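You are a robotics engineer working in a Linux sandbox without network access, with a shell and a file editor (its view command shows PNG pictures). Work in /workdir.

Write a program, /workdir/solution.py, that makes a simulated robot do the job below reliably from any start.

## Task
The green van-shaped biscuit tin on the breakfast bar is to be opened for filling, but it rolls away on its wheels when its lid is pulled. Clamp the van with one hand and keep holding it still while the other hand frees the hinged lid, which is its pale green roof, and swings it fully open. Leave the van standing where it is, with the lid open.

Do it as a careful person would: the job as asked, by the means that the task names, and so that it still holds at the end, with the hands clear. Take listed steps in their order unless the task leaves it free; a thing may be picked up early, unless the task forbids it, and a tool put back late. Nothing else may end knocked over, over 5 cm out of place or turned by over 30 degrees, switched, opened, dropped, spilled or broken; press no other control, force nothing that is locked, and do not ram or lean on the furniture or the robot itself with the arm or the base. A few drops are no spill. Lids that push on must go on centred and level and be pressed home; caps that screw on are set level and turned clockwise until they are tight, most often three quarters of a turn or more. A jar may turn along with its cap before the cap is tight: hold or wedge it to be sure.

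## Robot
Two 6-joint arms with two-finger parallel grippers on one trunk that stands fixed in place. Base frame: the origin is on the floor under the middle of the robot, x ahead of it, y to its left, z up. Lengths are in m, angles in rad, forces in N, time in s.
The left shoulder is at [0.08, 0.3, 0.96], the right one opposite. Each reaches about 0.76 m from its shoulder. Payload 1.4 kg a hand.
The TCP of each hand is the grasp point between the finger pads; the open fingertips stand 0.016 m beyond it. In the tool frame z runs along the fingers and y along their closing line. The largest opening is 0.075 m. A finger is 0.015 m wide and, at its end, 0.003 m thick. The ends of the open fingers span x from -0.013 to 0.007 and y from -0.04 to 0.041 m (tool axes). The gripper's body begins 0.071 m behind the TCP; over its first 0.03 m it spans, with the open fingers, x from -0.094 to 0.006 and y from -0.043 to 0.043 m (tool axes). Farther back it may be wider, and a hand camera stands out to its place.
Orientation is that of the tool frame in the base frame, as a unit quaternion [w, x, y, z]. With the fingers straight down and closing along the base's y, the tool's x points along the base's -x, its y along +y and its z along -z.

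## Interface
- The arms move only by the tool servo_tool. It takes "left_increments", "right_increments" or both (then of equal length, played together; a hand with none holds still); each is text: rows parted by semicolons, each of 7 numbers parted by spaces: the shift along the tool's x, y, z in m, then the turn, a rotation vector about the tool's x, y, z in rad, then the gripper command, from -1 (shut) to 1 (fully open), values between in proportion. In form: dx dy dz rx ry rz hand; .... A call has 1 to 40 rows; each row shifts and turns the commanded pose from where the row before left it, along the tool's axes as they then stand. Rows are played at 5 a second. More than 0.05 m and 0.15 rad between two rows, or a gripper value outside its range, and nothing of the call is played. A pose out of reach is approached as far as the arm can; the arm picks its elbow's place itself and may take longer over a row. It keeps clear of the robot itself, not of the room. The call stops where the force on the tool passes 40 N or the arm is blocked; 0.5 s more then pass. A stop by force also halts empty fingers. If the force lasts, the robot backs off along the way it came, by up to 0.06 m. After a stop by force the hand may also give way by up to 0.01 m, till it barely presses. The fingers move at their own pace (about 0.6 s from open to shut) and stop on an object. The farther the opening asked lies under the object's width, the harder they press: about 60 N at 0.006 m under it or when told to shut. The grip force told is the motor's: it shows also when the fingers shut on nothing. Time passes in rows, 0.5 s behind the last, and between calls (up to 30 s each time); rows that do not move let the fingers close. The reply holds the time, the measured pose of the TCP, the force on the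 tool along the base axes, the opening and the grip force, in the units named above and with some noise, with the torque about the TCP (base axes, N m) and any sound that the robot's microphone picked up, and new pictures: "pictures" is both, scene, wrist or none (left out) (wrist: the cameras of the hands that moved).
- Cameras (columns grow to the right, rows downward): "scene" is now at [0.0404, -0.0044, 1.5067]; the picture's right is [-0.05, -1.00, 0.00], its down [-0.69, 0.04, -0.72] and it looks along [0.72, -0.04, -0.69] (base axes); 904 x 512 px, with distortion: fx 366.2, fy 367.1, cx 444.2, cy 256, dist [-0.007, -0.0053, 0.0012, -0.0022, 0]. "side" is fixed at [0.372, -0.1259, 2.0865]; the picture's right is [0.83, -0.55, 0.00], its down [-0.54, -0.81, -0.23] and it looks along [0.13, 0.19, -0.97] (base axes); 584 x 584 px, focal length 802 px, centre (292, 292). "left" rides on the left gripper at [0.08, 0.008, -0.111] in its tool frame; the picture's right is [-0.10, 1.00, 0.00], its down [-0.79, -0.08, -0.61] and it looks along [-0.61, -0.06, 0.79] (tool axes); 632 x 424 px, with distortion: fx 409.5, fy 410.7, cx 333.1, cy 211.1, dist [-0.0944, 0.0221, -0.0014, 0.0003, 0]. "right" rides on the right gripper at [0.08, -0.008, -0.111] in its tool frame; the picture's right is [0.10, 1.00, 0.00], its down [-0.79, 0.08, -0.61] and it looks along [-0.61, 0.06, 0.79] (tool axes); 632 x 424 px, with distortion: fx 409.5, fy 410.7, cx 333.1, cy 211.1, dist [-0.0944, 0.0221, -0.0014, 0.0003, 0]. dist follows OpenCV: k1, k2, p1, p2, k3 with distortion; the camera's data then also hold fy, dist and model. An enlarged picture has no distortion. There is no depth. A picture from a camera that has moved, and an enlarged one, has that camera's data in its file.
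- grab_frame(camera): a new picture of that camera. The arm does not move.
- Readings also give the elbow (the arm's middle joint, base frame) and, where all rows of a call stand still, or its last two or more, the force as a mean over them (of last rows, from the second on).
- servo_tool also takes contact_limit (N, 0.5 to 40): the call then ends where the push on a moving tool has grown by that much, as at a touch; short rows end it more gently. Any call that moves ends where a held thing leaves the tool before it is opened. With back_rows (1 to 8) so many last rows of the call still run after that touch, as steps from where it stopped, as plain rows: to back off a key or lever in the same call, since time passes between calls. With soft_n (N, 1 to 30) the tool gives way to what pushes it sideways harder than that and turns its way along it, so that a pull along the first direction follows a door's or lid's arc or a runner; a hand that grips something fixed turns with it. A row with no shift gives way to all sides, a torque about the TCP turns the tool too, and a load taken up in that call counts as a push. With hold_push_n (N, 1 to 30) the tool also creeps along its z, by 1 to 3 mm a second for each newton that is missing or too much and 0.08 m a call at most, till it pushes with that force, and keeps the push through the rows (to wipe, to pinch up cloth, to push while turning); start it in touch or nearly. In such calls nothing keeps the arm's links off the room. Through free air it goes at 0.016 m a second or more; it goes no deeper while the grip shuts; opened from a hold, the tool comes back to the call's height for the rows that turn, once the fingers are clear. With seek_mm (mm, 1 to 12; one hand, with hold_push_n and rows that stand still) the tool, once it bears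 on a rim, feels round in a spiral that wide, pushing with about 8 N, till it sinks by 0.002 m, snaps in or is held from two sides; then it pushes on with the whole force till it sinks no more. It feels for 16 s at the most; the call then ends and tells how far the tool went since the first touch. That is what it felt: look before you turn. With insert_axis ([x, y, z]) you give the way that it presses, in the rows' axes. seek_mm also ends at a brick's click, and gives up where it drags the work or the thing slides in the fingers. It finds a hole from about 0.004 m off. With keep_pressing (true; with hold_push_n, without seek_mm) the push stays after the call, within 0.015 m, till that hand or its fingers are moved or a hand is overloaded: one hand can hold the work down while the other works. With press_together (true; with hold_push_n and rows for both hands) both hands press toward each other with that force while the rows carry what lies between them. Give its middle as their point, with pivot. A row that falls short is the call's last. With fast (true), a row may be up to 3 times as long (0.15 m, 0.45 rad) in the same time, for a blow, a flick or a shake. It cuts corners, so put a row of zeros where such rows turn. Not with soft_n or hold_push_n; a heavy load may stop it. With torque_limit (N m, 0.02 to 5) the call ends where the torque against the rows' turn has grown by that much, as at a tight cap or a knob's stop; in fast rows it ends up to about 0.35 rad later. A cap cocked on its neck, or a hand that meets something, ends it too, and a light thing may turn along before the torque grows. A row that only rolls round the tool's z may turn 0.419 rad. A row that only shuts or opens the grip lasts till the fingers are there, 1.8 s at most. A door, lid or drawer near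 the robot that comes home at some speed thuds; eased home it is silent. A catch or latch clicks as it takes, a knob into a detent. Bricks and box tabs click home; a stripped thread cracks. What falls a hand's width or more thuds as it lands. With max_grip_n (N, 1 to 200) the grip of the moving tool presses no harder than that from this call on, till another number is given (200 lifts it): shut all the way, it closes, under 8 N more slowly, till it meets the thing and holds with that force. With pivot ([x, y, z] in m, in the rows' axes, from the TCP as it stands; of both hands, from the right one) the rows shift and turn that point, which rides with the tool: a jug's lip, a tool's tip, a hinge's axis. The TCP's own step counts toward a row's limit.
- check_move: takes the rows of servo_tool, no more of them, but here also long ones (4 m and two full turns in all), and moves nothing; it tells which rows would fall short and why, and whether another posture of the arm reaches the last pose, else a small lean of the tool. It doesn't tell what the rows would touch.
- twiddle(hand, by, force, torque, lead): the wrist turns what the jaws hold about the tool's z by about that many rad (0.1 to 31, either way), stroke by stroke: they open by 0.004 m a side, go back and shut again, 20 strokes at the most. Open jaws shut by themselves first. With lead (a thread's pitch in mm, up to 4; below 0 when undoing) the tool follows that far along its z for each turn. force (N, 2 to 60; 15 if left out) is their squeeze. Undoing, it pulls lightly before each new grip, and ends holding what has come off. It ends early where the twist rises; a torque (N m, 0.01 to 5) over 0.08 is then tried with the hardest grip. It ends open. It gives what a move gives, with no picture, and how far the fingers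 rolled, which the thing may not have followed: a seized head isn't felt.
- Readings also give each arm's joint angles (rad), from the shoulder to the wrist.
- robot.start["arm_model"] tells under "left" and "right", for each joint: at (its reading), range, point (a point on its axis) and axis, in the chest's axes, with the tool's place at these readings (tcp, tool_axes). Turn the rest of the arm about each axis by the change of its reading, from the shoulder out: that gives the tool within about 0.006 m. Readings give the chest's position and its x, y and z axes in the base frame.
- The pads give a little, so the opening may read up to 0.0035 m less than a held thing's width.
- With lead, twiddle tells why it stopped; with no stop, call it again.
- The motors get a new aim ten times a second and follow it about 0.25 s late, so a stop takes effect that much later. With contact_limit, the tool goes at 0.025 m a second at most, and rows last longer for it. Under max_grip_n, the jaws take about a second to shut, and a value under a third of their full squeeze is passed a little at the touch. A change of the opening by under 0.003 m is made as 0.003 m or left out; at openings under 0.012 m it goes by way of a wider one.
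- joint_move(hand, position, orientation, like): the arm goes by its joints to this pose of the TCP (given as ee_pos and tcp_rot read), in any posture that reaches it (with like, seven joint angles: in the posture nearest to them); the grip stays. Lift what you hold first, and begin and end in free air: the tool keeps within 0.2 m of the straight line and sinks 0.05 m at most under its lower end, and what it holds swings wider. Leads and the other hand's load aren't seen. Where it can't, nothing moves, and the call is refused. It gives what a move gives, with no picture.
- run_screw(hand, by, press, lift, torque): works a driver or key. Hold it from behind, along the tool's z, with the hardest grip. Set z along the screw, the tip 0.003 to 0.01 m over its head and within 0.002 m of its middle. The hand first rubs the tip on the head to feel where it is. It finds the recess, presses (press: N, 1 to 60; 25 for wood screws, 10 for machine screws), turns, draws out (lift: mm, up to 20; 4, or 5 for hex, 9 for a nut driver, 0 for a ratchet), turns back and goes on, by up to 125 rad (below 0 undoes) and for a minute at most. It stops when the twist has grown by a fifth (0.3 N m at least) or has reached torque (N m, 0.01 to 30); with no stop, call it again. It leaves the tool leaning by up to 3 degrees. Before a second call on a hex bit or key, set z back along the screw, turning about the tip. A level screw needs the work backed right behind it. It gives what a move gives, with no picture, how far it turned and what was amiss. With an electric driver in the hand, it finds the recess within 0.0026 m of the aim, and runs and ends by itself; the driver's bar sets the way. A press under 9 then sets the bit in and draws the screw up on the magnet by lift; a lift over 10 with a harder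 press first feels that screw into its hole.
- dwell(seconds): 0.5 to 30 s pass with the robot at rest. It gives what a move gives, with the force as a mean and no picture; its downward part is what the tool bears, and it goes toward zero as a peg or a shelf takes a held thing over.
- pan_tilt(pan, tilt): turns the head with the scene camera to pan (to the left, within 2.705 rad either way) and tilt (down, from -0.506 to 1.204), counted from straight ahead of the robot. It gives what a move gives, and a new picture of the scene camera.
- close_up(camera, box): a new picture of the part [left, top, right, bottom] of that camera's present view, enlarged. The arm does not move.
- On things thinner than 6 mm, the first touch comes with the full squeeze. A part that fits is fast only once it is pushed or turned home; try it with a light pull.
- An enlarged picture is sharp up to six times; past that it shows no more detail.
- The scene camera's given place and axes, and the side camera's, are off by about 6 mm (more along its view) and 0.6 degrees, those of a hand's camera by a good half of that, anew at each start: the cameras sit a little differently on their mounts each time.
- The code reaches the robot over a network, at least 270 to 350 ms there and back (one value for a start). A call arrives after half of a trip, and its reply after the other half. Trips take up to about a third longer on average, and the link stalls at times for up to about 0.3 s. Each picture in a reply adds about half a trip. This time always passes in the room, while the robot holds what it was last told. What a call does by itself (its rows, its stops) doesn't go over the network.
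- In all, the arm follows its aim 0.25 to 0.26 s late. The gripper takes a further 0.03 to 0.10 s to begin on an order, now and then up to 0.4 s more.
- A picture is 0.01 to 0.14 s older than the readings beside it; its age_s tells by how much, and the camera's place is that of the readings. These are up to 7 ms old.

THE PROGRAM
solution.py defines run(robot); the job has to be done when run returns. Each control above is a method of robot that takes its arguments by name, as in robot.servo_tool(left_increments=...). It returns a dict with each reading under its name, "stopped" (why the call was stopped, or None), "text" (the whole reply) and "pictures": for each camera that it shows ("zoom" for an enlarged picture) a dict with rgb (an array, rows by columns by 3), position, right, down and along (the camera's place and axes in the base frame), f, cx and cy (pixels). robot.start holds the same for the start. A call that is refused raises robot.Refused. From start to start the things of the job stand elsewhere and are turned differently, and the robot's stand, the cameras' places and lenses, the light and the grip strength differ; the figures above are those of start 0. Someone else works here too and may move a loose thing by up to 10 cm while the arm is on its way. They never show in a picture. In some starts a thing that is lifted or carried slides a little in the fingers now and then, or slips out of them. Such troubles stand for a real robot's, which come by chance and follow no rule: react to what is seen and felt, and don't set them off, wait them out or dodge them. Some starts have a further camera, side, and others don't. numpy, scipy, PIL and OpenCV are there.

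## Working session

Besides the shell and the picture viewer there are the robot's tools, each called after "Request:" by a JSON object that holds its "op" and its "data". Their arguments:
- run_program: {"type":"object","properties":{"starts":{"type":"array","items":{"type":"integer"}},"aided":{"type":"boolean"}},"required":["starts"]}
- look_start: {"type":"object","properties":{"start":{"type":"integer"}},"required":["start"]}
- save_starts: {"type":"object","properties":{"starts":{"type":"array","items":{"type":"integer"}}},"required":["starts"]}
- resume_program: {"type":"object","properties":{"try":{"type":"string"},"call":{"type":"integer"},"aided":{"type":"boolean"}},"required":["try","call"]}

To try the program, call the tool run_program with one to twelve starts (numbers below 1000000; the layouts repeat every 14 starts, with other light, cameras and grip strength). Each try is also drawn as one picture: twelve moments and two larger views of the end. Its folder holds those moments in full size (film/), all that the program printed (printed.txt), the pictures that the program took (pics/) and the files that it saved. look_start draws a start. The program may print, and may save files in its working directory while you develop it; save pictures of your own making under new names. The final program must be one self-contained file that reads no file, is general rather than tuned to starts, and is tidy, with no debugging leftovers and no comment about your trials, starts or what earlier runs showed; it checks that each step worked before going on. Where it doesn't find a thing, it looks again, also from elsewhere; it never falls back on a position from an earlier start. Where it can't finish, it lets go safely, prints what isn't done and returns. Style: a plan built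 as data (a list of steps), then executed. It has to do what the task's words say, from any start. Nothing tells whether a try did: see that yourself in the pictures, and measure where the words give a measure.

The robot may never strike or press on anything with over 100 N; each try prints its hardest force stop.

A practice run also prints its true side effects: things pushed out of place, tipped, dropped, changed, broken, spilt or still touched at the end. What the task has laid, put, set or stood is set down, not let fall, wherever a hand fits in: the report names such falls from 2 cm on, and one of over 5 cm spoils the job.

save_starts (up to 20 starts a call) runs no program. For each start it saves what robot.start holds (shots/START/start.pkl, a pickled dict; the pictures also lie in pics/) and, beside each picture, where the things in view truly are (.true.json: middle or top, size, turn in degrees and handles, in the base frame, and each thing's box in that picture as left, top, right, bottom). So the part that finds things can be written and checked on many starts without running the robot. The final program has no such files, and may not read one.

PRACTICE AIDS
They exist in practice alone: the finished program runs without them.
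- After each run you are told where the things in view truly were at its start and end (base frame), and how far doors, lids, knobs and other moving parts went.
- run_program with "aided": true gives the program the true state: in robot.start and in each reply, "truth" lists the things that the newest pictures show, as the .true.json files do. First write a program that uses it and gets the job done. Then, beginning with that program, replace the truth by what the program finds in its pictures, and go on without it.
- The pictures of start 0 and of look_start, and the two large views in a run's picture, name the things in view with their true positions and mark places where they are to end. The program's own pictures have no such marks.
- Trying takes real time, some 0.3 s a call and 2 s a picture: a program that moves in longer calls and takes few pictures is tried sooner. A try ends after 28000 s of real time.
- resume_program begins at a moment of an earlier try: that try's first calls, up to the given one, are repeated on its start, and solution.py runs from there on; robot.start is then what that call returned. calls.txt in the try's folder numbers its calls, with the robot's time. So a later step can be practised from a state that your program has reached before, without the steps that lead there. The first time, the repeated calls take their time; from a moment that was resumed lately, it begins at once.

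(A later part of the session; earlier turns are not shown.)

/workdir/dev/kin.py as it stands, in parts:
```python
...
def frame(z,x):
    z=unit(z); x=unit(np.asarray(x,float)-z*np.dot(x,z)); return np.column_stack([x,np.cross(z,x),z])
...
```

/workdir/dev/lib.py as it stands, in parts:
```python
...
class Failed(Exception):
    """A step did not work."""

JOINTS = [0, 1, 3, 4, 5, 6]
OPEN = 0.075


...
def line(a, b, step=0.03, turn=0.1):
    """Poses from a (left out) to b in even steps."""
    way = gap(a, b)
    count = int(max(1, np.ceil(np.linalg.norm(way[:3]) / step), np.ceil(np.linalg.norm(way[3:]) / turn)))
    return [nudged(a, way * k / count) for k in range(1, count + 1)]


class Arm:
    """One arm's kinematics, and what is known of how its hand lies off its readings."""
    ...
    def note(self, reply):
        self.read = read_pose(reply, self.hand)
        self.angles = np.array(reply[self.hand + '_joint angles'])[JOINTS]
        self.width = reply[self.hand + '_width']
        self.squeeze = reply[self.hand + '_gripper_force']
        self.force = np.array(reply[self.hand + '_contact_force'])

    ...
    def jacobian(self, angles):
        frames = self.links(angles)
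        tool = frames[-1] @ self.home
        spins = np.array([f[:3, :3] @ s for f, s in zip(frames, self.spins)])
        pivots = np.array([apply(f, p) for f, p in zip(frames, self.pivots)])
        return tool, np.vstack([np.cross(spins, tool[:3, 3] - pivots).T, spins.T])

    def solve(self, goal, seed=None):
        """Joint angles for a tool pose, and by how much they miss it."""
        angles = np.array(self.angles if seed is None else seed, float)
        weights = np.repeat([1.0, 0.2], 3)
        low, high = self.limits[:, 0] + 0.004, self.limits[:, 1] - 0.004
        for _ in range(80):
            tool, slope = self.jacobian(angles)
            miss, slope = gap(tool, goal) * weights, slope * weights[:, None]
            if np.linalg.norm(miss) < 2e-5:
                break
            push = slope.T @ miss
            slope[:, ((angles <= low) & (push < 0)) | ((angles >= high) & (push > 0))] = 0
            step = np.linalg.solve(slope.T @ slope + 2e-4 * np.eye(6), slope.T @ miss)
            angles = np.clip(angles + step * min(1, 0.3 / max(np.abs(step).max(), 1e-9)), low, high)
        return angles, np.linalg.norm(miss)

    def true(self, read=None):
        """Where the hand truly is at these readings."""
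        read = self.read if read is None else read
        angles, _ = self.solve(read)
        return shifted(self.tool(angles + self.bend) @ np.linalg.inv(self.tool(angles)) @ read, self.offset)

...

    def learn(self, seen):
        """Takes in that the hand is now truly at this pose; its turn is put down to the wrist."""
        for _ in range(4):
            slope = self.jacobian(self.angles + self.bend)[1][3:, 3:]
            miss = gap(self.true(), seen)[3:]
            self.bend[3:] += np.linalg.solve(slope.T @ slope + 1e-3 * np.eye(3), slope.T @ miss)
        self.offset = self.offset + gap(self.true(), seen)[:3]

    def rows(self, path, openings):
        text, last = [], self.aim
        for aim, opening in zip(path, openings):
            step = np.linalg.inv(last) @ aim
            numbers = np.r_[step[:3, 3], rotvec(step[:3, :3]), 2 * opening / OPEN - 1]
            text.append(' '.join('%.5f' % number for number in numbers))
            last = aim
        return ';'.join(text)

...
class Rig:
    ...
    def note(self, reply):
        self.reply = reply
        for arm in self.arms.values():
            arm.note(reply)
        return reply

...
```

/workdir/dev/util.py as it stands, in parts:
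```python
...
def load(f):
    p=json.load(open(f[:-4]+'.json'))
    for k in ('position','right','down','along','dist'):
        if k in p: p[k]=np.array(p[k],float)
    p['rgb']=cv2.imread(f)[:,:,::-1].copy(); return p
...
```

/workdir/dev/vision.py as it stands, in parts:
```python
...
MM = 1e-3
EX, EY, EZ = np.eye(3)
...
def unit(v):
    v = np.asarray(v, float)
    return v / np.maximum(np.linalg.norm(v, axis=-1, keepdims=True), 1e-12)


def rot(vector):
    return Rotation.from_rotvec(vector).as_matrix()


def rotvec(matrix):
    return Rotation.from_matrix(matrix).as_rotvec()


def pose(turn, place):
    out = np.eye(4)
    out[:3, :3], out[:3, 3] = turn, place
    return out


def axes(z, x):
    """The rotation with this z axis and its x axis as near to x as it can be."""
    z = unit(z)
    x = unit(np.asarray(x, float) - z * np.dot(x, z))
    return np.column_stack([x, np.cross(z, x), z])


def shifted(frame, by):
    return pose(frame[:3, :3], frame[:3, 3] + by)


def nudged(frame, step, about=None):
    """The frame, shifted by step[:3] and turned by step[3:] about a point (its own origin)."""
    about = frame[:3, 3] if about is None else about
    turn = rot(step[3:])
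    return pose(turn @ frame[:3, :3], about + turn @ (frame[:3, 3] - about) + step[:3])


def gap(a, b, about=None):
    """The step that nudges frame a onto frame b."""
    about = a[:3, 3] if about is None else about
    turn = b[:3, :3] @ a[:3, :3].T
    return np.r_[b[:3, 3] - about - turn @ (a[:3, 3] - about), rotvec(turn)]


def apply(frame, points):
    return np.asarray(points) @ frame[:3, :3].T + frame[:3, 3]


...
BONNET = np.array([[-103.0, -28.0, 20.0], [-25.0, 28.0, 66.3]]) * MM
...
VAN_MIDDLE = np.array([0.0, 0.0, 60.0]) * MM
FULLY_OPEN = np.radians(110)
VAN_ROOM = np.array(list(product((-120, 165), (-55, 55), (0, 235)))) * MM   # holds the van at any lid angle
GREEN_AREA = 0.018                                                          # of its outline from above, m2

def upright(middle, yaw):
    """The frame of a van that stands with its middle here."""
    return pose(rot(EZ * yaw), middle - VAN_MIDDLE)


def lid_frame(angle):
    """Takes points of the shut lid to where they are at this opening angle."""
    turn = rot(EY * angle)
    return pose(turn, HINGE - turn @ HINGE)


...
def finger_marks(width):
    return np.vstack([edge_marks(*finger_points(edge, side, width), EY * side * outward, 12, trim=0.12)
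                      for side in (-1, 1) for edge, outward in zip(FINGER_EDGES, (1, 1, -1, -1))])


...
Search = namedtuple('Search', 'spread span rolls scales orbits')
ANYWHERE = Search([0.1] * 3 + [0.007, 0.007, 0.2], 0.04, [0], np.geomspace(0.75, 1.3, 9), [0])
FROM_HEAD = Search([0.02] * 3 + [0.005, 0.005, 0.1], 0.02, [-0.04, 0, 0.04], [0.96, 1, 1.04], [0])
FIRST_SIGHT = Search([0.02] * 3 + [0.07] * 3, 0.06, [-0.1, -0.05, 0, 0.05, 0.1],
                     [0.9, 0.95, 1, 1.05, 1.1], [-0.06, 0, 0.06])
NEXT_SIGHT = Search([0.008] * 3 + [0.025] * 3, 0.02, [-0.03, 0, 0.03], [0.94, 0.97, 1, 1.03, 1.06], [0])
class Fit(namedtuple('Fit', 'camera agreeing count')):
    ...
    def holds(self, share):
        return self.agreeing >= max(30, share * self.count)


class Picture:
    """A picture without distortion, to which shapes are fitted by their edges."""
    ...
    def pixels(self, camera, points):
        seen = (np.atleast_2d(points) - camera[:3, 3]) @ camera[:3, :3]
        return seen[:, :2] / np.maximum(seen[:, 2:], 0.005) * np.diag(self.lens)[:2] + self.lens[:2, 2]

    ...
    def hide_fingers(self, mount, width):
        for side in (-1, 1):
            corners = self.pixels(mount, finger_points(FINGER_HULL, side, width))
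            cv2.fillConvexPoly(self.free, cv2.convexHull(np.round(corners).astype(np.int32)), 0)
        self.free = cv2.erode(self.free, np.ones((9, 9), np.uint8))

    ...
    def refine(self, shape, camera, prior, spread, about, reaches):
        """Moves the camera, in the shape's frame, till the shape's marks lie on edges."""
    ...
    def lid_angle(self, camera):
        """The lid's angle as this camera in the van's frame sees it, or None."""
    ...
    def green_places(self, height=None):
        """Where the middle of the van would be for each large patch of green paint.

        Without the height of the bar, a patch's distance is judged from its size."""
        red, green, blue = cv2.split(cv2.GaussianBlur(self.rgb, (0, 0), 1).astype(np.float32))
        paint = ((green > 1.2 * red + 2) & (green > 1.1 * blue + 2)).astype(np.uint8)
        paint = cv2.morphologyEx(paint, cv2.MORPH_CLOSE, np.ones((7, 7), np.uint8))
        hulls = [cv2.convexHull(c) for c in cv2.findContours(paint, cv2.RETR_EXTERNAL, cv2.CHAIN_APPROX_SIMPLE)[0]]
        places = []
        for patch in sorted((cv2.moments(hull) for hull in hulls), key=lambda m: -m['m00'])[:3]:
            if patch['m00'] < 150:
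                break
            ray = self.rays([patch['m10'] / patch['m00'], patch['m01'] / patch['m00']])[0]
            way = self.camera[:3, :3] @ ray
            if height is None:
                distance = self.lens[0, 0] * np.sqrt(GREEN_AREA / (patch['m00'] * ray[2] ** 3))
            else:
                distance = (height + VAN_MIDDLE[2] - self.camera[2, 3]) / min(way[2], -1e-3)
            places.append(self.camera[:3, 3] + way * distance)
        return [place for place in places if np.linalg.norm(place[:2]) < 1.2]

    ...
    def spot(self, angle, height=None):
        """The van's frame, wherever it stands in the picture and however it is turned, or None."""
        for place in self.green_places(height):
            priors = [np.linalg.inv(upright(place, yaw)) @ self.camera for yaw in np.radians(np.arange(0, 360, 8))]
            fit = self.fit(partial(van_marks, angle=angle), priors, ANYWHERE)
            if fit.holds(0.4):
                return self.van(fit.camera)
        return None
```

```bash
cd /workdir/dev && python3 - <<'E'
s=open('vision.py').read()
s=s.replace("(green > 1.2 * red + 2) & (green > 1.1 * blue + 2)","(green > 1.1 * red + 2) & (green > 1.05 * blue + 2)")
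s=s.replace("GREEN_AREA = 0.018 ","GREEN_AREA = 0.019 ")
s=s.replace("key=lambda m: -m['m00'])[:3]:","key=lambda m: -m['m00']):").replace("if np.linalg.norm(place[:2]) < 1.2]","if np.linalg.norm(place[:2]) < 1.2][:4]")
s=s.replace("np.geomspace(0.75, 1.3, 9)","np.geomspace(0.72, 1.18, 9)").replace("if fit.holds(0.4):","if fit.holds(0.5):")
open('vision.py','w').write(s)

s=open('motion.py').read()
s=s.replace('''JOINTS = [0, 1, 3, 4, 5, 6]
OPEN = 0.075
''','''JOINTS = [0, 1, 3, 4, 5, 6]                     # the read angles that belong to real joints
OPEN = 0.075
MOST_LEAD = np.repeat([0.014, 0.04], 3)         # keeps the push light if a hand meets something
''')
a=s.index("    def solve(self"); b=s.index("    def true(self")
s=s[:a]+'''    def solve(self, goal):
        """Joint angles for a tool pose, and by how much they miss it."""
        way = goal[:3, 3] - 0.15 * goal[:3, 2] - self.pivots[0]
        angles = np.array([np.arctan2(way[1], way[0]), 0.4, 1.5, 0.3, 1.57, 0.0])
        weights = np.repeat([1.0, 0.2], 3)
        low, high = self.limits[:, 0] + 0.004, self.limits[:, 1] - 0.004
        for _ in range(80):
            tool, slope = self.jacobian(angles)
            miss, slope = gap(tool, goal) * weights, slope * weights[:, None]
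            if np.linalg.norm(miss) < 2e-5:
                break
            push = slope.T @ miss
            slope[:, ((angles <= low) & (push < 0)) | ((angles >= high) & (push > 0))] = 0
            step = np.linalg.solve(slope.T @ slope + 2e-4 * np.eye(6), slope.T @ miss)
            angles = np.clip(angles + step * min(1, 0.3 / max(np.abs(step).max(), 1e-9)), low, high)
        return angles, np.linalg.norm(miss)

    def reaches(self, goal):
        """Whether the hand can truly get to the goal, with some reach to spare."""
        want = self.as_read(goal)
        spare = 0.008 * unit(want[:3, 3] - 0.2 * want[:3, 2] - self.pivots[0])
        return all(self.solve(p)[1] < 5e-4 for p in (want, shifted(want, spare)))

'''+s[b:]
a=s.index("    def true(self"); b=s.index("    def learn(self")
s=s[:a]+'''    def true(self):
        """Where the hand truly is."""
        slip = self.tool(self.angles + self.bend) @ np.linalg.inv(self.tool(self.angles))
        return shifted(slip @ self.read, self.offset)

    def as_read(self, goal):
        """What the readings say when the hand is truly at the goal."""
        goal = shifted(goal, -self.offset)
        angles, _ = self.solve(goal)
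        return self.tool(angles - self.bend) @ np.linalg.inv(self.tool(angles)) @ goal

'''+s[b:]
a=s.index("    def rows(self")
s=s[:a]+'''    def find_mount(self, picture):
        """Finds how the camera sits on the hand, from where it shows the fingers."""
        given = np.linalg.inv(self.read) @ picture.camera
        fit = picture.refine(lambda eye: finger_marks(self.width), given, given,
                             [0.0035] * 3 + [0.005] * 3, given[:3, 3], (45, 30, 15, 8, 5, 3, 3))
        self.mount = fit.camera if fit.holds(0.5) else given

    def sweep(self, goal):
        """Aims from the present one to the goal along a straight line of the joints."""
        first, last = self.solve(self.aim)[0], self.solve(goal)[0]
        shares = np.linspace(0, 1, 61)
        fine = [self.tool(first + (last - first) * share) for share in shares]
        steps = np.array([gap(a, b) for a, b in zip(fine, fine[1:])])
        cost = np.maximum(np.linalg.norm(steps[:, :3], axis=1) / 0.03, np.linalg.norm(steps[:, 3:], axis=1) / 0.1)
        spent = np.r_[0, np.cumsum(cost)]
        shares = np.interp(np.linspace(0, spent[-1], int(spent[-1]) + 2), spent, shares)
        return [self.tool(first + (last - first) * share) for share in shares]


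class Rig:
    """The robot: plays paths and keeps the arms' state."""

    def __init__(self, robot):
        self.robot = robot
        self.arms = {hand: Arm(hand, robot.start) for hand in ('left', 'right')}

    def play(self, arm, path, openings=None):
        """Leads the arm's aim along the path, a row for each pose."""
        openings = np.broadcast_to(arm.opening if openings is None else openings, len(path))
        for first in range(0, len(path), 40):
            rows, last = [], arm.aim
            for aim, opening in zip(path[first:first + 40], openings[first:first + 40]):
                step = np.linalg.inv(last) @ aim
                numbers = np.r_[step[:3, 3], rotvec(step[:3, :3]), 2 * opening / OPEN - 1]
                rows.append(' '.join('%.5f' % number for number in numbers))
                last = aim
            reply = self.robot.servo_tool(**{arm.hand + '_increments': ';'.join(rows)})
            for each in self.arms.values():
                each.note(reply)
            arm.aim, arm.opening = last, opening
            if reply['stopped']:
                arm.aim, arm.lead = arm.read, np.zeros(6)
                raise Failed('the %s hand was stopped: %s' % (arm.hand, reply['stopped']))

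    def grip(self, arm, openings):
        self.play(arm, [arm.aim] * len(openings), openings)

    def travel(self, arm, goal, opening):
        """A long move through free air."""
        arm.lead = np.zeros(6)
        self.play(arm, arm.sweep(arm.as_read(goal)), opening)

    def move(self, arm, goal, step=0.02, within=None, opening=None):
        """A straight move; with a tolerance, the aim is then led on to make up for friction."""
        want = arm.as_read(goal)
        self.play(arm, line(arm.aim, nudged(want, arm.lead), step), opening)
        for _ in range(4 if within else 0):
            miss = gap(arm.read, want)
            if np.linalg.norm(miss[:3]) < within:
                break
            arm.lead = np.clip(arm.lead + 0.6 * miss, -MOST_LEAD, MOST_LEAD)
            self.play(arm, line(arm.aim, nudged(want, arm.lead), 0.0015))
'''
open('motion.py','w').write(s)
E
cat > job.py <<'E'


# ---------------------------------------------------------------- the job
# Places of the TCP in the van's frame, in mm; y counts toward the robot.

HOLDER_AWAY = (-175, 0, 145)
HOLDER_LOOK = (-115, 0, 97)
HOLDER_OVER = (-80, 0, 81)
HOLDER_GRIP = (-80, 0, 66)          # on the bonnet's sides, above the wings
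# The holder's pitch and its skew to the van in degrees: the best first, the last reach farthest.
HOLDER_STYLES = [(30, 0), (26, 0), (22, 0), (22, 5), (22, 10), (22, 15), (22, 22)]

OPENER_AWAY = (130, 150, 150)
OPENER_LOOKS = [(50, 130, 140), (-40, 92, 92)]
SLOT_MOUTH = (-42, 60, 81)          # the slot lies between the bonnet and the lid's lip
SLOT_INSIDE = (-42, 33, 81)
UNDER_LIP = (-36.5, 33, 81)         # the fingers' edges touch the windscreen
OVER_RIM = (-37, 32, 108)
UNDER_LID = (-15, 30, 92)           # rides with the lid
BESIDE_LID = (-15, 100, 92)         # rides with the lid

PRY_START, PRY_END = 0.021, 0.036   # openings at which the fingers fill the slot, and stop
BONNET_WIDTH = BONNET[1, 1] - BONNET[0, 1]
FREED = np.radians(3)
AJAR = np.radians(18)               # from here on the shut fingers fit under the lid from the side
OPEN_ENOUGH = FULLY_OPEN - np.radians(2)
HEAD_VIEWS = [(0.0, 0.8), (0.6, 0.8), (-0.6, 0.8), (0.0, 1.15), (0.0, 0.45)]


class Job:
    """What is known of the van, and the acts of the plan."""

    def __init__(self, robot):
        self.robot, self.rig = robot, Rig(robot)
        self.raised = False
        self.van = None                 # its frame
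        self.seen = False               # whether van and lid are up to date
        self.lid = 0.0
        self.side = 1                   # the sign of the van's y toward the robot
        self.holder = self.opener = None
        self.stand = None               # where the van was clamped
        self.overswing = np.radians(2)  # how far past the stop the opener aims
        self.clear = True               # whether both hands are away from the van

    # ------------------------------------------------------------ poses

    def place(self, arm):
        """Where the arm's TCP is, in the terms of the places above."""
        return apply(np.linalg.inv(self.van), arm.true()[:3, 3]) * [1, self.side, 1] / MM

    def at(self, turn, place, lid=0.0):
        return self.van @ lid_frame(lid) @ pose(turn, np.multiply(place, [1, self.side, 1]) * MM)

    def holder_pose(self, place, style):
        """Fingers toward the rear and down, closing across the van, the camera beneath."""
        pitch, skew = np.radians(style)
        return self.at(rot(-self.side * skew * EZ) @ axes([np.cos(pitch), 0, -np.sin(pitch)], -EZ), place)

    def holder_style(self, *places):
        for style in HOLDER_STYLES:
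            if all(self.holder.reaches(self.holder_pose(place, style)) for place in places):
                return style
        raise Failed('the bonnet is out of reach')

    def holder_goal(self, place):
        return self.holder_pose(place, self.holder_style(place))

    def opener_pose(self, place, lid=0.0):
        """Fingers across the van, their straight edge along the windscreen, closing upright."""
        return self.at(axes([0.09, -self.side, 0], EX), place, lid)

    # ------------------------------------------------------------ looking

    def picture(self, camera):
        return Picture(self.robot.grab_frame(camera=camera)['pictures'][camera])

    def inspect(self, van, view, camera):
        """Measures van and lid in an enlarged picture, if the van is about at this frame."""
        corners = view.pixels(view.camera, apply(van, VAN_ROOM))
        low, high = np.clip([corners.min(0), corners.max(0)], 0, view.size).astype(int).tolist()
        if min(high[0] - low[0], high[1] - low[1]) < 40:
            return False
        close = Picture(self.robot.close_up(camera=camera, box=low + high)['pictures']['zoom'])
        prior = np.linalg.inv(van) @ close.camera
        fit = close.fit(partial(body_marks, angle=self.lid), [prior], FROM_HEAD)
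        lid = close.lid_angle(fit.camera) if fit.holds(0.5) else None
        if lid is None:
            return False
        fit = close.refine(partial(van_marks, angle=lid), fit.camera, prior, FROM_HEAD.spread, VAN_MIDDLE, (5, 3, 3))
        self.van, self.lid, self.seen = close.van(fit.camera), lid, True
        return True

    def look_with(self, camera):
        view = self.picture(camera)
        if self.van is not None and self.inspect(self.van, view, camera):
            return True
        van = view.spot(self.lid, None if self.van is None else self.van[2, 3])
        return van is not None and self.inspect(van, view, camera)

    def look(self):
        """Finds van and lid afresh: from the head as it stands, turned, and from the side camera."""
        self.seen = False
        if self.look_with('scene'):
            return
        for pan, tilt in HEAD_VIEWS:
            self.robot.pan_tilt(pan=pan, tilt=tilt)
            if self.look_with('scene'):
                return
        self.robot.pan_tilt(pan=HEAD_VIEWS[0][0], tilt=HEAD_VIEWS[0][1])
        if not ('side' in self.robot.start['pictures'] and self.look_with('side')):
            raise Failed('the van is not to be seen')

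    def sight(self, arm, search=NEXT_SIGHT):
        """Learns from the hand's camera where the hand is in relation to the van."""
        for _ in range(2):
            view = self.picture(arm.hand)
            view.hide_fingers(arm.mount, arm.width)
            prior = np.linalg.inv(self.van) @ arm.true() @ arm.mount
            fit = view.fit(partial(van_marks, angle=self.lid), [prior], search)
            seen = self.van @ fit.camera @ np.linalg.inv(arm.mount)
            if fit.holds(0.55) and np.linalg.norm(gap(arm.true(), seen)[:3]) < 0.75 * search.span:
                arm.learn(seen)
                return
        raise Failed('the %s hand does not see the van where it was' % arm.hand)

    # ------------------------------------------------------------ checks

    def is_clamped(self):
        holder = self.holder
        return (holder is not None and holder.opening == 0 and holder.squeeze > 15
                and abs(holder.width - BONNET_WIDTH) < 0.005)

    def is_freed(self):
        return self.seen and self.lid > FREED

    def is_open(self):
        return self.seen and self.lid > OPEN_ENOUGH

    def has_stayed(self):
        return self.stand is None or np.linalg.norm(gap(self.stand, self.van)[:2]) < 0.03

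    def require_clamp(self):
        if not self.is_clamped():
            raise Failed('the van has left the grip')

    def require_at(self, arm, place, tolerance):
        if np.any(np.abs(self.place(arm) - place) > tolerance):
            raise Failed('the %s hand did not get to its place' % arm.hand)

    # ------------------------------------------------------------ acts

    def raise_hands(self):
        """Up past the edge of the bar, then on with the fingers tipped forward, as the wrist needs."""
        for hand, arm in self.rig.arms.items():
            if arm.mount is None:
                arm.find_mount(Picture(self.robot.start['pictures'][hand]))
            shoulder = arm.pivots[1]
            low = shifted(arm.aim, EZ * max(0.0, shoulder[2] + 0.04 - arm.aim[2, 3]))
            outward = unit((low[:3, 3] - shoulder) * [1, 1, 0])
            tip = max(0.0, 0.6 - np.arcsin(low[:3, 2] @ outward))
            high = nudged(low, np.r_[EZ * (shoulder[2] + 0.16 - low[2, 3]), tip * np.cross(outward, EZ)])
            self.rig.play(arm, line(arm.aim, low) + line(low, high), OPEN)
        self.raised = all(arm.read[2, 3] > arm.pivots[1][2] + 0.12 for arm in self.rig.arms.values())

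    def find_van(self):
        """The hand on the side of the bonnet is to hold the van."""
        self.look()
        if self.holder is None:
            self.side = 1 if self.van[1, 0] > 0 else -1
            self.opener, self.holder = [self.rig.arms[hand] for hand in ('left', 'right')[::self.side]]

    def clamp_van(self):
        holder, rig = self.holder, self.rig
        for _ in range(3):
            before = self.van
            rig.travel(holder, self.holder_goal(HOLDER_AWAY), OPEN)
            self.look()
            if np.linalg.norm(gap(before, self.van)[:3]) < 0.015:
                break
        self.sight(holder, FIRST_SIGHT)
        self.clear = False
        rig.move(holder, self.holder_goal(HOLDER_LOOK))
        self.sight(holder)
        style = self.holder_style(HOLDER_OVER, HOLDER_GRIP)
        rig.move(holder, self.holder_pose(HOLDER_OVER, style), 0.01, 0.003)
        self.sight(holder)
        rig.move(holder, self.holder_pose(HOLDER_GRIP, style), 0.003, 0.002)
        self.require_at(holder, HOLDER_GRIP, (5, 4, 4.5))
        rig.grip(holder, [0.069, 0.063, 0.058, 0.054, 0, 0, 0])
        self.look()
        self.stand = self.van

    def bring_opener(self):
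        """Brings the shut fingers beside the van, where the hand's camera places them."""
        for place, search in zip(OPENER_LOOKS, (FIRST_SIGHT, FIRST_SIGHT)):
            self.rig.travel(self.opener, self.opener_pose(place), 0)
            self.sight(self.opener, search)

    def enter_slot(self):
        """Puts the shut fingers between the bonnet and the lid's front lip."""
        opener, rig = self.opener, self.rig
        self.bring_opener()
        rig.move(opener, self.opener_pose(SLOT_MOUTH), 0.012, 0.003)
        self.sight(opener)
        rig.move(opener, self.opener_pose(SLOT_MOUTH), 0.003, 0.002)
        self.require_at(opener, SLOT_MOUTH, (3, 6, 5))
        rig.move(opener, self.opener_pose(SLOT_INSIDE), 0.006, 0.003)
        self.sight(opener)
        for _ in range(3):
            rig.move(opener, self.opener_pose(UNDER_LIP), 0.002, 0.003)
            self.sight(opener)
            if self.place(opener)[0] > UNDER_LIP[0] - 2.5:
                break
        self.require_at(opener, UNDER_LIP, (3.5, 4, 7))

    def free_lid(self):
        """Spreading the fingers pushes lid and bonnet apart, so the van itself is not pulled."""
        opener = self.opener
        self.enter_slot()
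        self.require_clamp()
        openings = np.repeat(np.arange(PRY_START - 0.006, PRY_END + 1e-4, 0.003), 2)
        path = [shifted(opener.aim, EZ * max(0.0, opening - PRY_START) / 2) for opening in openings]
        self.rig.play(opener, path, openings)
        self.look()

    def get_under_lid(self):
        """Brings the shut fingers under the lid; gives the angle at which they then stand."""
        opener, rig = self.opener, self.rig
        if self.lid < AJAR or self.place(opener)[1] < SLOT_MOUTH[1]:
            if self.place(opener)[1] > SLOT_MOUTH[1]:
                self.enter_slot()
            rig.move(opener, self.opener_pose(OVER_RIM), 0.006, 0.004, opening=0)
            self.require_at(opener, OVER_RIM, (6, 6, 6))
            angle = np.radians(13)
        else:
            angle = self.lid - np.radians(7)
            rig.travel(opener, self.opener_pose(OPENER_LOOKS[0]), 0)
            self.sight(opener, FIRST_SIGHT)
            rig.travel(opener, self.opener_pose(BESIDE_LID, angle), 0)
            rig.move(opener, self.opener_pose(BESIDE_LID, angle), within=0.004)
        rig.move(opener, self.opener_pose(UNDER_LID, angle), 0.008)
        return angle

    def swing_lid(self):
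        """Leads the lid round its hinge and eases it onto its stop, then withdraws."""
        opener, rig = self.opener, self.rig
        first, last = self.get_under_lid(), FULLY_OPEN + self.overswing
        slow = max(first, FULLY_OPEN - np.radians(10))
        self.overswing += np.radians(3)
        opener.lead = np.zeros(6)
        for angles in (np.arange(first, slow, np.radians(4)), np.linspace(slow, last, 12)):
            self.require_clamp()
            rig.play(opener, [opener.as_read(self.opener_pose(UNDER_LID, angle)) for angle in angles])
        rig.move(opener, self.opener_pose(UNDER_LID, slow), 0.008)
        self.withdraw_opener()
        self.look()

    def withdraw_opener(self):
        opener = self.opener
        short = BESIDE_LID[1] - self.place(opener)[1]
        if short > 0:
            self.rig.move(opener, shifted(opener.true(), self.van[:3, 1] * self.side * short * MM), 0.012, opening=0)
        self.rig.travel(opener, self.opener_pose(OPENER_AWAY), 0)

    def withdraw_holder(self):
        holder, rig = self.holder, self.rig
        if holder.opening < OPEN:
            rig.grip(holder, np.minimum(holder.width + np.arange(-0.003, 0.02, 0.003), OPEN).tolist() + [OPEN] * 2)
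        if self.place(holder)[2] < HOLDER_OVER[2]:
            rig.move(holder, shifted(holder.true(), EZ * 0.022), 0.006)
        rig.move(holder, self.holder_goal(HOLDER_AWAY))
        self.clear = True

    def let_go(self):
        self.withdraw_holder()
        self.look()

    def back_off(self, keep_clamp):
        """After a failure: takes the hands out of harm's way, so that the van can be looked at."""
        self.seen = False
        if self.clear:
            return
        self.withdraw_opener()
        if not (keep_clamp and self.is_clamped()):
            self.withdraw_holder()


# ---------------------------------------------------------------- the plan

Step = namedtuple('Step', 'name act done')

PLAN = [
    Step('raise the hands', Job.raise_hands, lambda job: job.raised),
    Step('find the van', Job.find_van, lambda job: job.seen),
    Step('clamp the van', Job.clamp_van, lambda job: job.is_clamped() or job.is_open()),
    Step('free the lid', Job.free_lid, Job.is_freed),
    Step('swing the lid open', Job.swing_lid, Job.is_open),
    Step('let go, with the lid open', Job.let_go, lambda job: job.clear and job.is_open()),
]
ATTEMPTS = 6


def run(robot):
    """Goes through the plan, leaving out what is done; after a failure, backs off and starts over."""
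    job = Job(robot)
    for attempts_left in reversed(range(ATTEMPTS)):
        try:
            for number, step in enumerate(PLAN):
                if not step.done(job):
                    step.act(job)
                    if not step.done(job):
                        raise Failed('the check after it failed')
            print('The lid is open and the hands are clear%s.'
                  % ('' if job.has_stayed() else ', but the van has not stayed in its place'))
            return
        except (Failed, robot.Refused) as trouble:
            print('Could not %s: %s.' % (step.name, trouble))
        try:
            job.back_off(keep_clamp=attempts_left > 0)
        except (Failed, robot.Refused) as trouble:
            print('Could not back off: %s.' % trouble)
    print('Not done: %s.' % '; '.join(step.name for step in PLAN[number:]))
E
cat > dbg.py <<'E'


np.set_printoptions(precision=1,suppress=True,linewidth=200)
_fit=Picture.fit; _last={}
def fit(self,*a):
    f=_fit(self,*a); _last['f']=f; return f
Picture.fit=fit
_sight=Job.sight
def sight(self,arm,search=NEXT_SIGHT):
    p=self.place(arm); T=arm.true()
    try: _sight(self,arm,search)
    finally: print('  sight',arm.hand,round(_last['f'].agreeing),_last['f'].count,'at',self.place(arm),'corr',self.place(arm)-p,self.van[:3,:3].T@np.degrees(gap(T,arm.true())[3:]),_last.get('truth',''))
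Job.sight=sight
_pic=Job.picture
def picture(self,camera):
    r=self.robot.grab_frame(camera=camera)
    _last['truth']=' '.join(str(x['centre'][:2])+str(x['yaw']) if 'yaw' in x else 'lid %s'%x.get('now') for x in r.get('truth',[]) if 'tin' in x['name']); _last['t']=r.get('time_s')
    return Picture(r['pictures'][camera])
Job.picture=picture
_insp=Job.inspect
def inspect(self,van,view,camera):
    ok=_insp(self,van,view,camera); V=self.van
    print('  inspect',camera,ok,round(_last['f'].agreeing),_last['f'].count,None if V is None else (V[:3,3]*1e3,round(float(np.degrees(np.arctan2(V[1,0],V[0,0]))),1)),'lid %.1f'%np.degrees(self.lid),_last.get('truth',''),'t',_last['t']); return ok
Job.inspect=inspect
_req=Job.require_at
def require_at(self,arm,place,tol):
    print('  at',arm.hand,place,'miss',self.place(arm)-place,'lead',self.van[:3,:3].T@arm.lead[:3]*1e3,'pitch %.1f'%np.degrees(np.arcsin(-arm.true()[2,2]))); _req(self,arm,place,tol)
Job.require_at=require_at
E
cat > mk.sh <<'E'
#!/bin/bash
cd /workdir/dev; cat vision.py motion.py job.py > lib.py; cat lib.py "$@" > ../solution.py
E
./mk.sh dbg.py; cat > r4.py <<'E'
from lib import *
import pickle,types
np.set_printoptions(precision=2,suppress=True,linewidth=200)
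CEN={0:(.571,.016),1:(.549,-.048),2:(.571,-.044),3:(.504,.002),4:(.621,.017),5:(.482,-.048),6:(.621,-.02),7:(.631,.002),8:(.571,-.032),9:(.571,-.049),10:(.553,.002),11:(.547,.002),12:(.621,-.073),13:(.578,.002)}
for mirror in (1,-1):
  for s,c in CEN.items():
    d=pickle.load(open(f'../shots/{s}/start.pkl','rb')); j=Job(types.SimpleNamespace(start=d))
    j.van=pose(rot(EZ*np.radians(75*mirror)),[c[0],c[1]*mirror,.92]); j.look=lambda:None; j.find_van()
    L=j.opener
    P=[j.opener_pose(p) for p in OPENER_LOOKS+[SLOT_INSIDE,OPENER_AWAY]]+[j.opener_pose(p,a) for p in (UNDER_LID,BESIDE_LID) for a in (.2,1,1.75,2.05)]
    mg=[]
    for p in P:
        q,m=L.solve(p); mg.append(np.minimum(q-L.limits[:,0],L.limits[:,1]-q).min() if m<5e-4 else -1)
    print(s,[j.holder_style(*p) for p in ([HOLDER_AWAY],[HOLDER_LOOK],[HOLDER_OVER,HOLDER_GRIP])],np.array(mg))
E
python3 r4.py
```

```text
0 [(30, 0), (30, 0), (30, 0)] [0.49 0.49 0.49 0.48 0.7  1.13 1.26 1.22 0.62 1.01 1.   0.95]
1 [(30, 0), (30, 0), (30, 0)] [0.49 0.49 0.49 0.49 0.7  0.98 1.28 1.19 0.69 0.88 1.02 0.93]
2 [(30, 0), (30, 0), (30, 0)] [0.49 0.49 0.49 0.49 0.7  1.02 1.3  1.23 0.7  0.94 1.08 1.  ]
3 [(30, 0), (30, 0), (30, 0)] [0.49 0.45 0.49 0.33 0.66 0.99 1.04 0.97 0.6  0.88 0.84 0.76]
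4 [(26, 0), (30, 0), (30, 0)] [0.49 0.49 0.49 0.49 0.7  1.2  1.33 1.26 0.67 1.14 1.17 1.13]
5 [(30, 0), (30, 0), (30, 0)] [0.49 0.49 0.49 0.4  0.67 0.85 1.06 0.96 0.55 0.73 0.86 0.76]
6 [(22, 0), (30, 0), (30, 0)] [0.49 0.49 0.49 0.49 0.7  1.13 1.34 1.27 0.7  1.07 1.22 1.16]
7 [(22, 0), (26, 0), (26, 0)] [0.49 0.49 0.49 0.49 0.7  1.18 1.34 1.28 0.7  1.13 1.23 1.18]
8 [(30, 0), (30, 0), (30, 0)] [0.49 0.49 0.49 0.49 0.7  1.04 1.3  1.22 0.69 0.96 1.07 0.99]
9 [(30, 0), (30, 0), (30, 0)] [0.49 0.49 0.49 0.49 0.7  1.01 1.3  1.23 0.71 0.93 1.09 1.01]
10 [(30, 0), (30, 0), (30, 0)] [0.49 0.49 0.49 0.45 0.7  1.08 1.21 1.15 0.63 0.99 0.96 0.9 ]
11 [(30, 0), (30, 0), (30, 0)] [0.49 0.49 0.49 0.44 0.7  1.07 1.19 1.13 0.62 0.98 0.95 0.88]
12 [(22, 5), (26, 0), (30, 0)] [0.49 0.49 0.49 0.49 0.7  1.04 1.36 1.29 0.7  0.97 1.3  1.22]
13 [(30, 0), (30, 0), (30, 0)] [0.49 0.49 0.49 0.49 0.7  1.11 1.29 1.22 0.65 1.04 1.04 0.98]
0 [(30, 0), (30, 0), (30, 0)] [0.49 0.49 0.49 0.48 0.7  1.13 1.27 1.22 0.63 1.01 1.   0.95]
1 [(30, 0), (30, 0), (30, 0)] [0.49 0.49 0.49 0.49 0.7  0.98 1.28 1.19 0.69 0.88 1.02 0.93]
2 [(30, 0), (30, 0), (30, 0)] [0.49 0.49 0.49 0.49 0.7  1.02 1.3  1.23 0.7  0.94 1.08 1.  ]
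3 [(30, 0), (30, 0), (30, 0)] [0.49 0.45 0.49 0.33 0.66 0.99 1.04 0.97 0.6  0.88 0.84 0.76]
4 [(26, 0), (30, 0), (30, 0)] [0.49 0.49 0.49 0.49 0.7  1.2  1.33 1.26 0.67 1.15 1.17 1.13]
5 [(30, 0), (30, 0), (30, 0)] [0.49 0.49 0.49 0.4  0.68 0.86 1.06 0.96 0.55 0.73 0.86 0.76]
6 [(22, 0), (30, 0), (30, 0)] [0.49 0.49 0.49 0.49 0.7  1.13 1.34 1.27 0.7  1.07 1.22 1.16]
7 [(22, 0), (26, 0), (26, 0)] [0.49 0.49 0.49 0.49 0.7  1.18 1.34 1.28 0.7  1.13 1.23 1.18]
8 [(30, 0), (30, 0), (30, 0)] [0.49 0.49 0.49 0.49 0.7  1.04 1.3  1.22 0.69 0.96 1.06 0.99]
9 [(30, 0), (30, 0), (30, 0)] [0.49 0.49 0.49 0.49 0.7  1.01 1.3  1.23 0.71 0.93 1.09 1.01]
10 [(30, 0), (30, 0), (30, 0)] [0.49 0.49 0.49 0.45 0.7  1.08 1.21 1.15 0.63 0.99 0.96 0.9 ]
11 [(30, 0), (30, 0), (30, 0)] [0.49 0.49 0.49 0.44 0.7  1.07 1.19 1.13 0.62 0.98 0.95 0.88]
12 [(22, 5), (26, 0), (30, 0)] [0.49 0.49 0.49 0.49 0.7  1.04 1.36 1.29 0.7  0.97 1.3  1.22]
13 [(30, 0), (30, 0), (30, 0)] [0.49 0.49 0.49 0.49 0.7  1.11 1.29 1.22 0.65 1.04 1.04 0.98]
```

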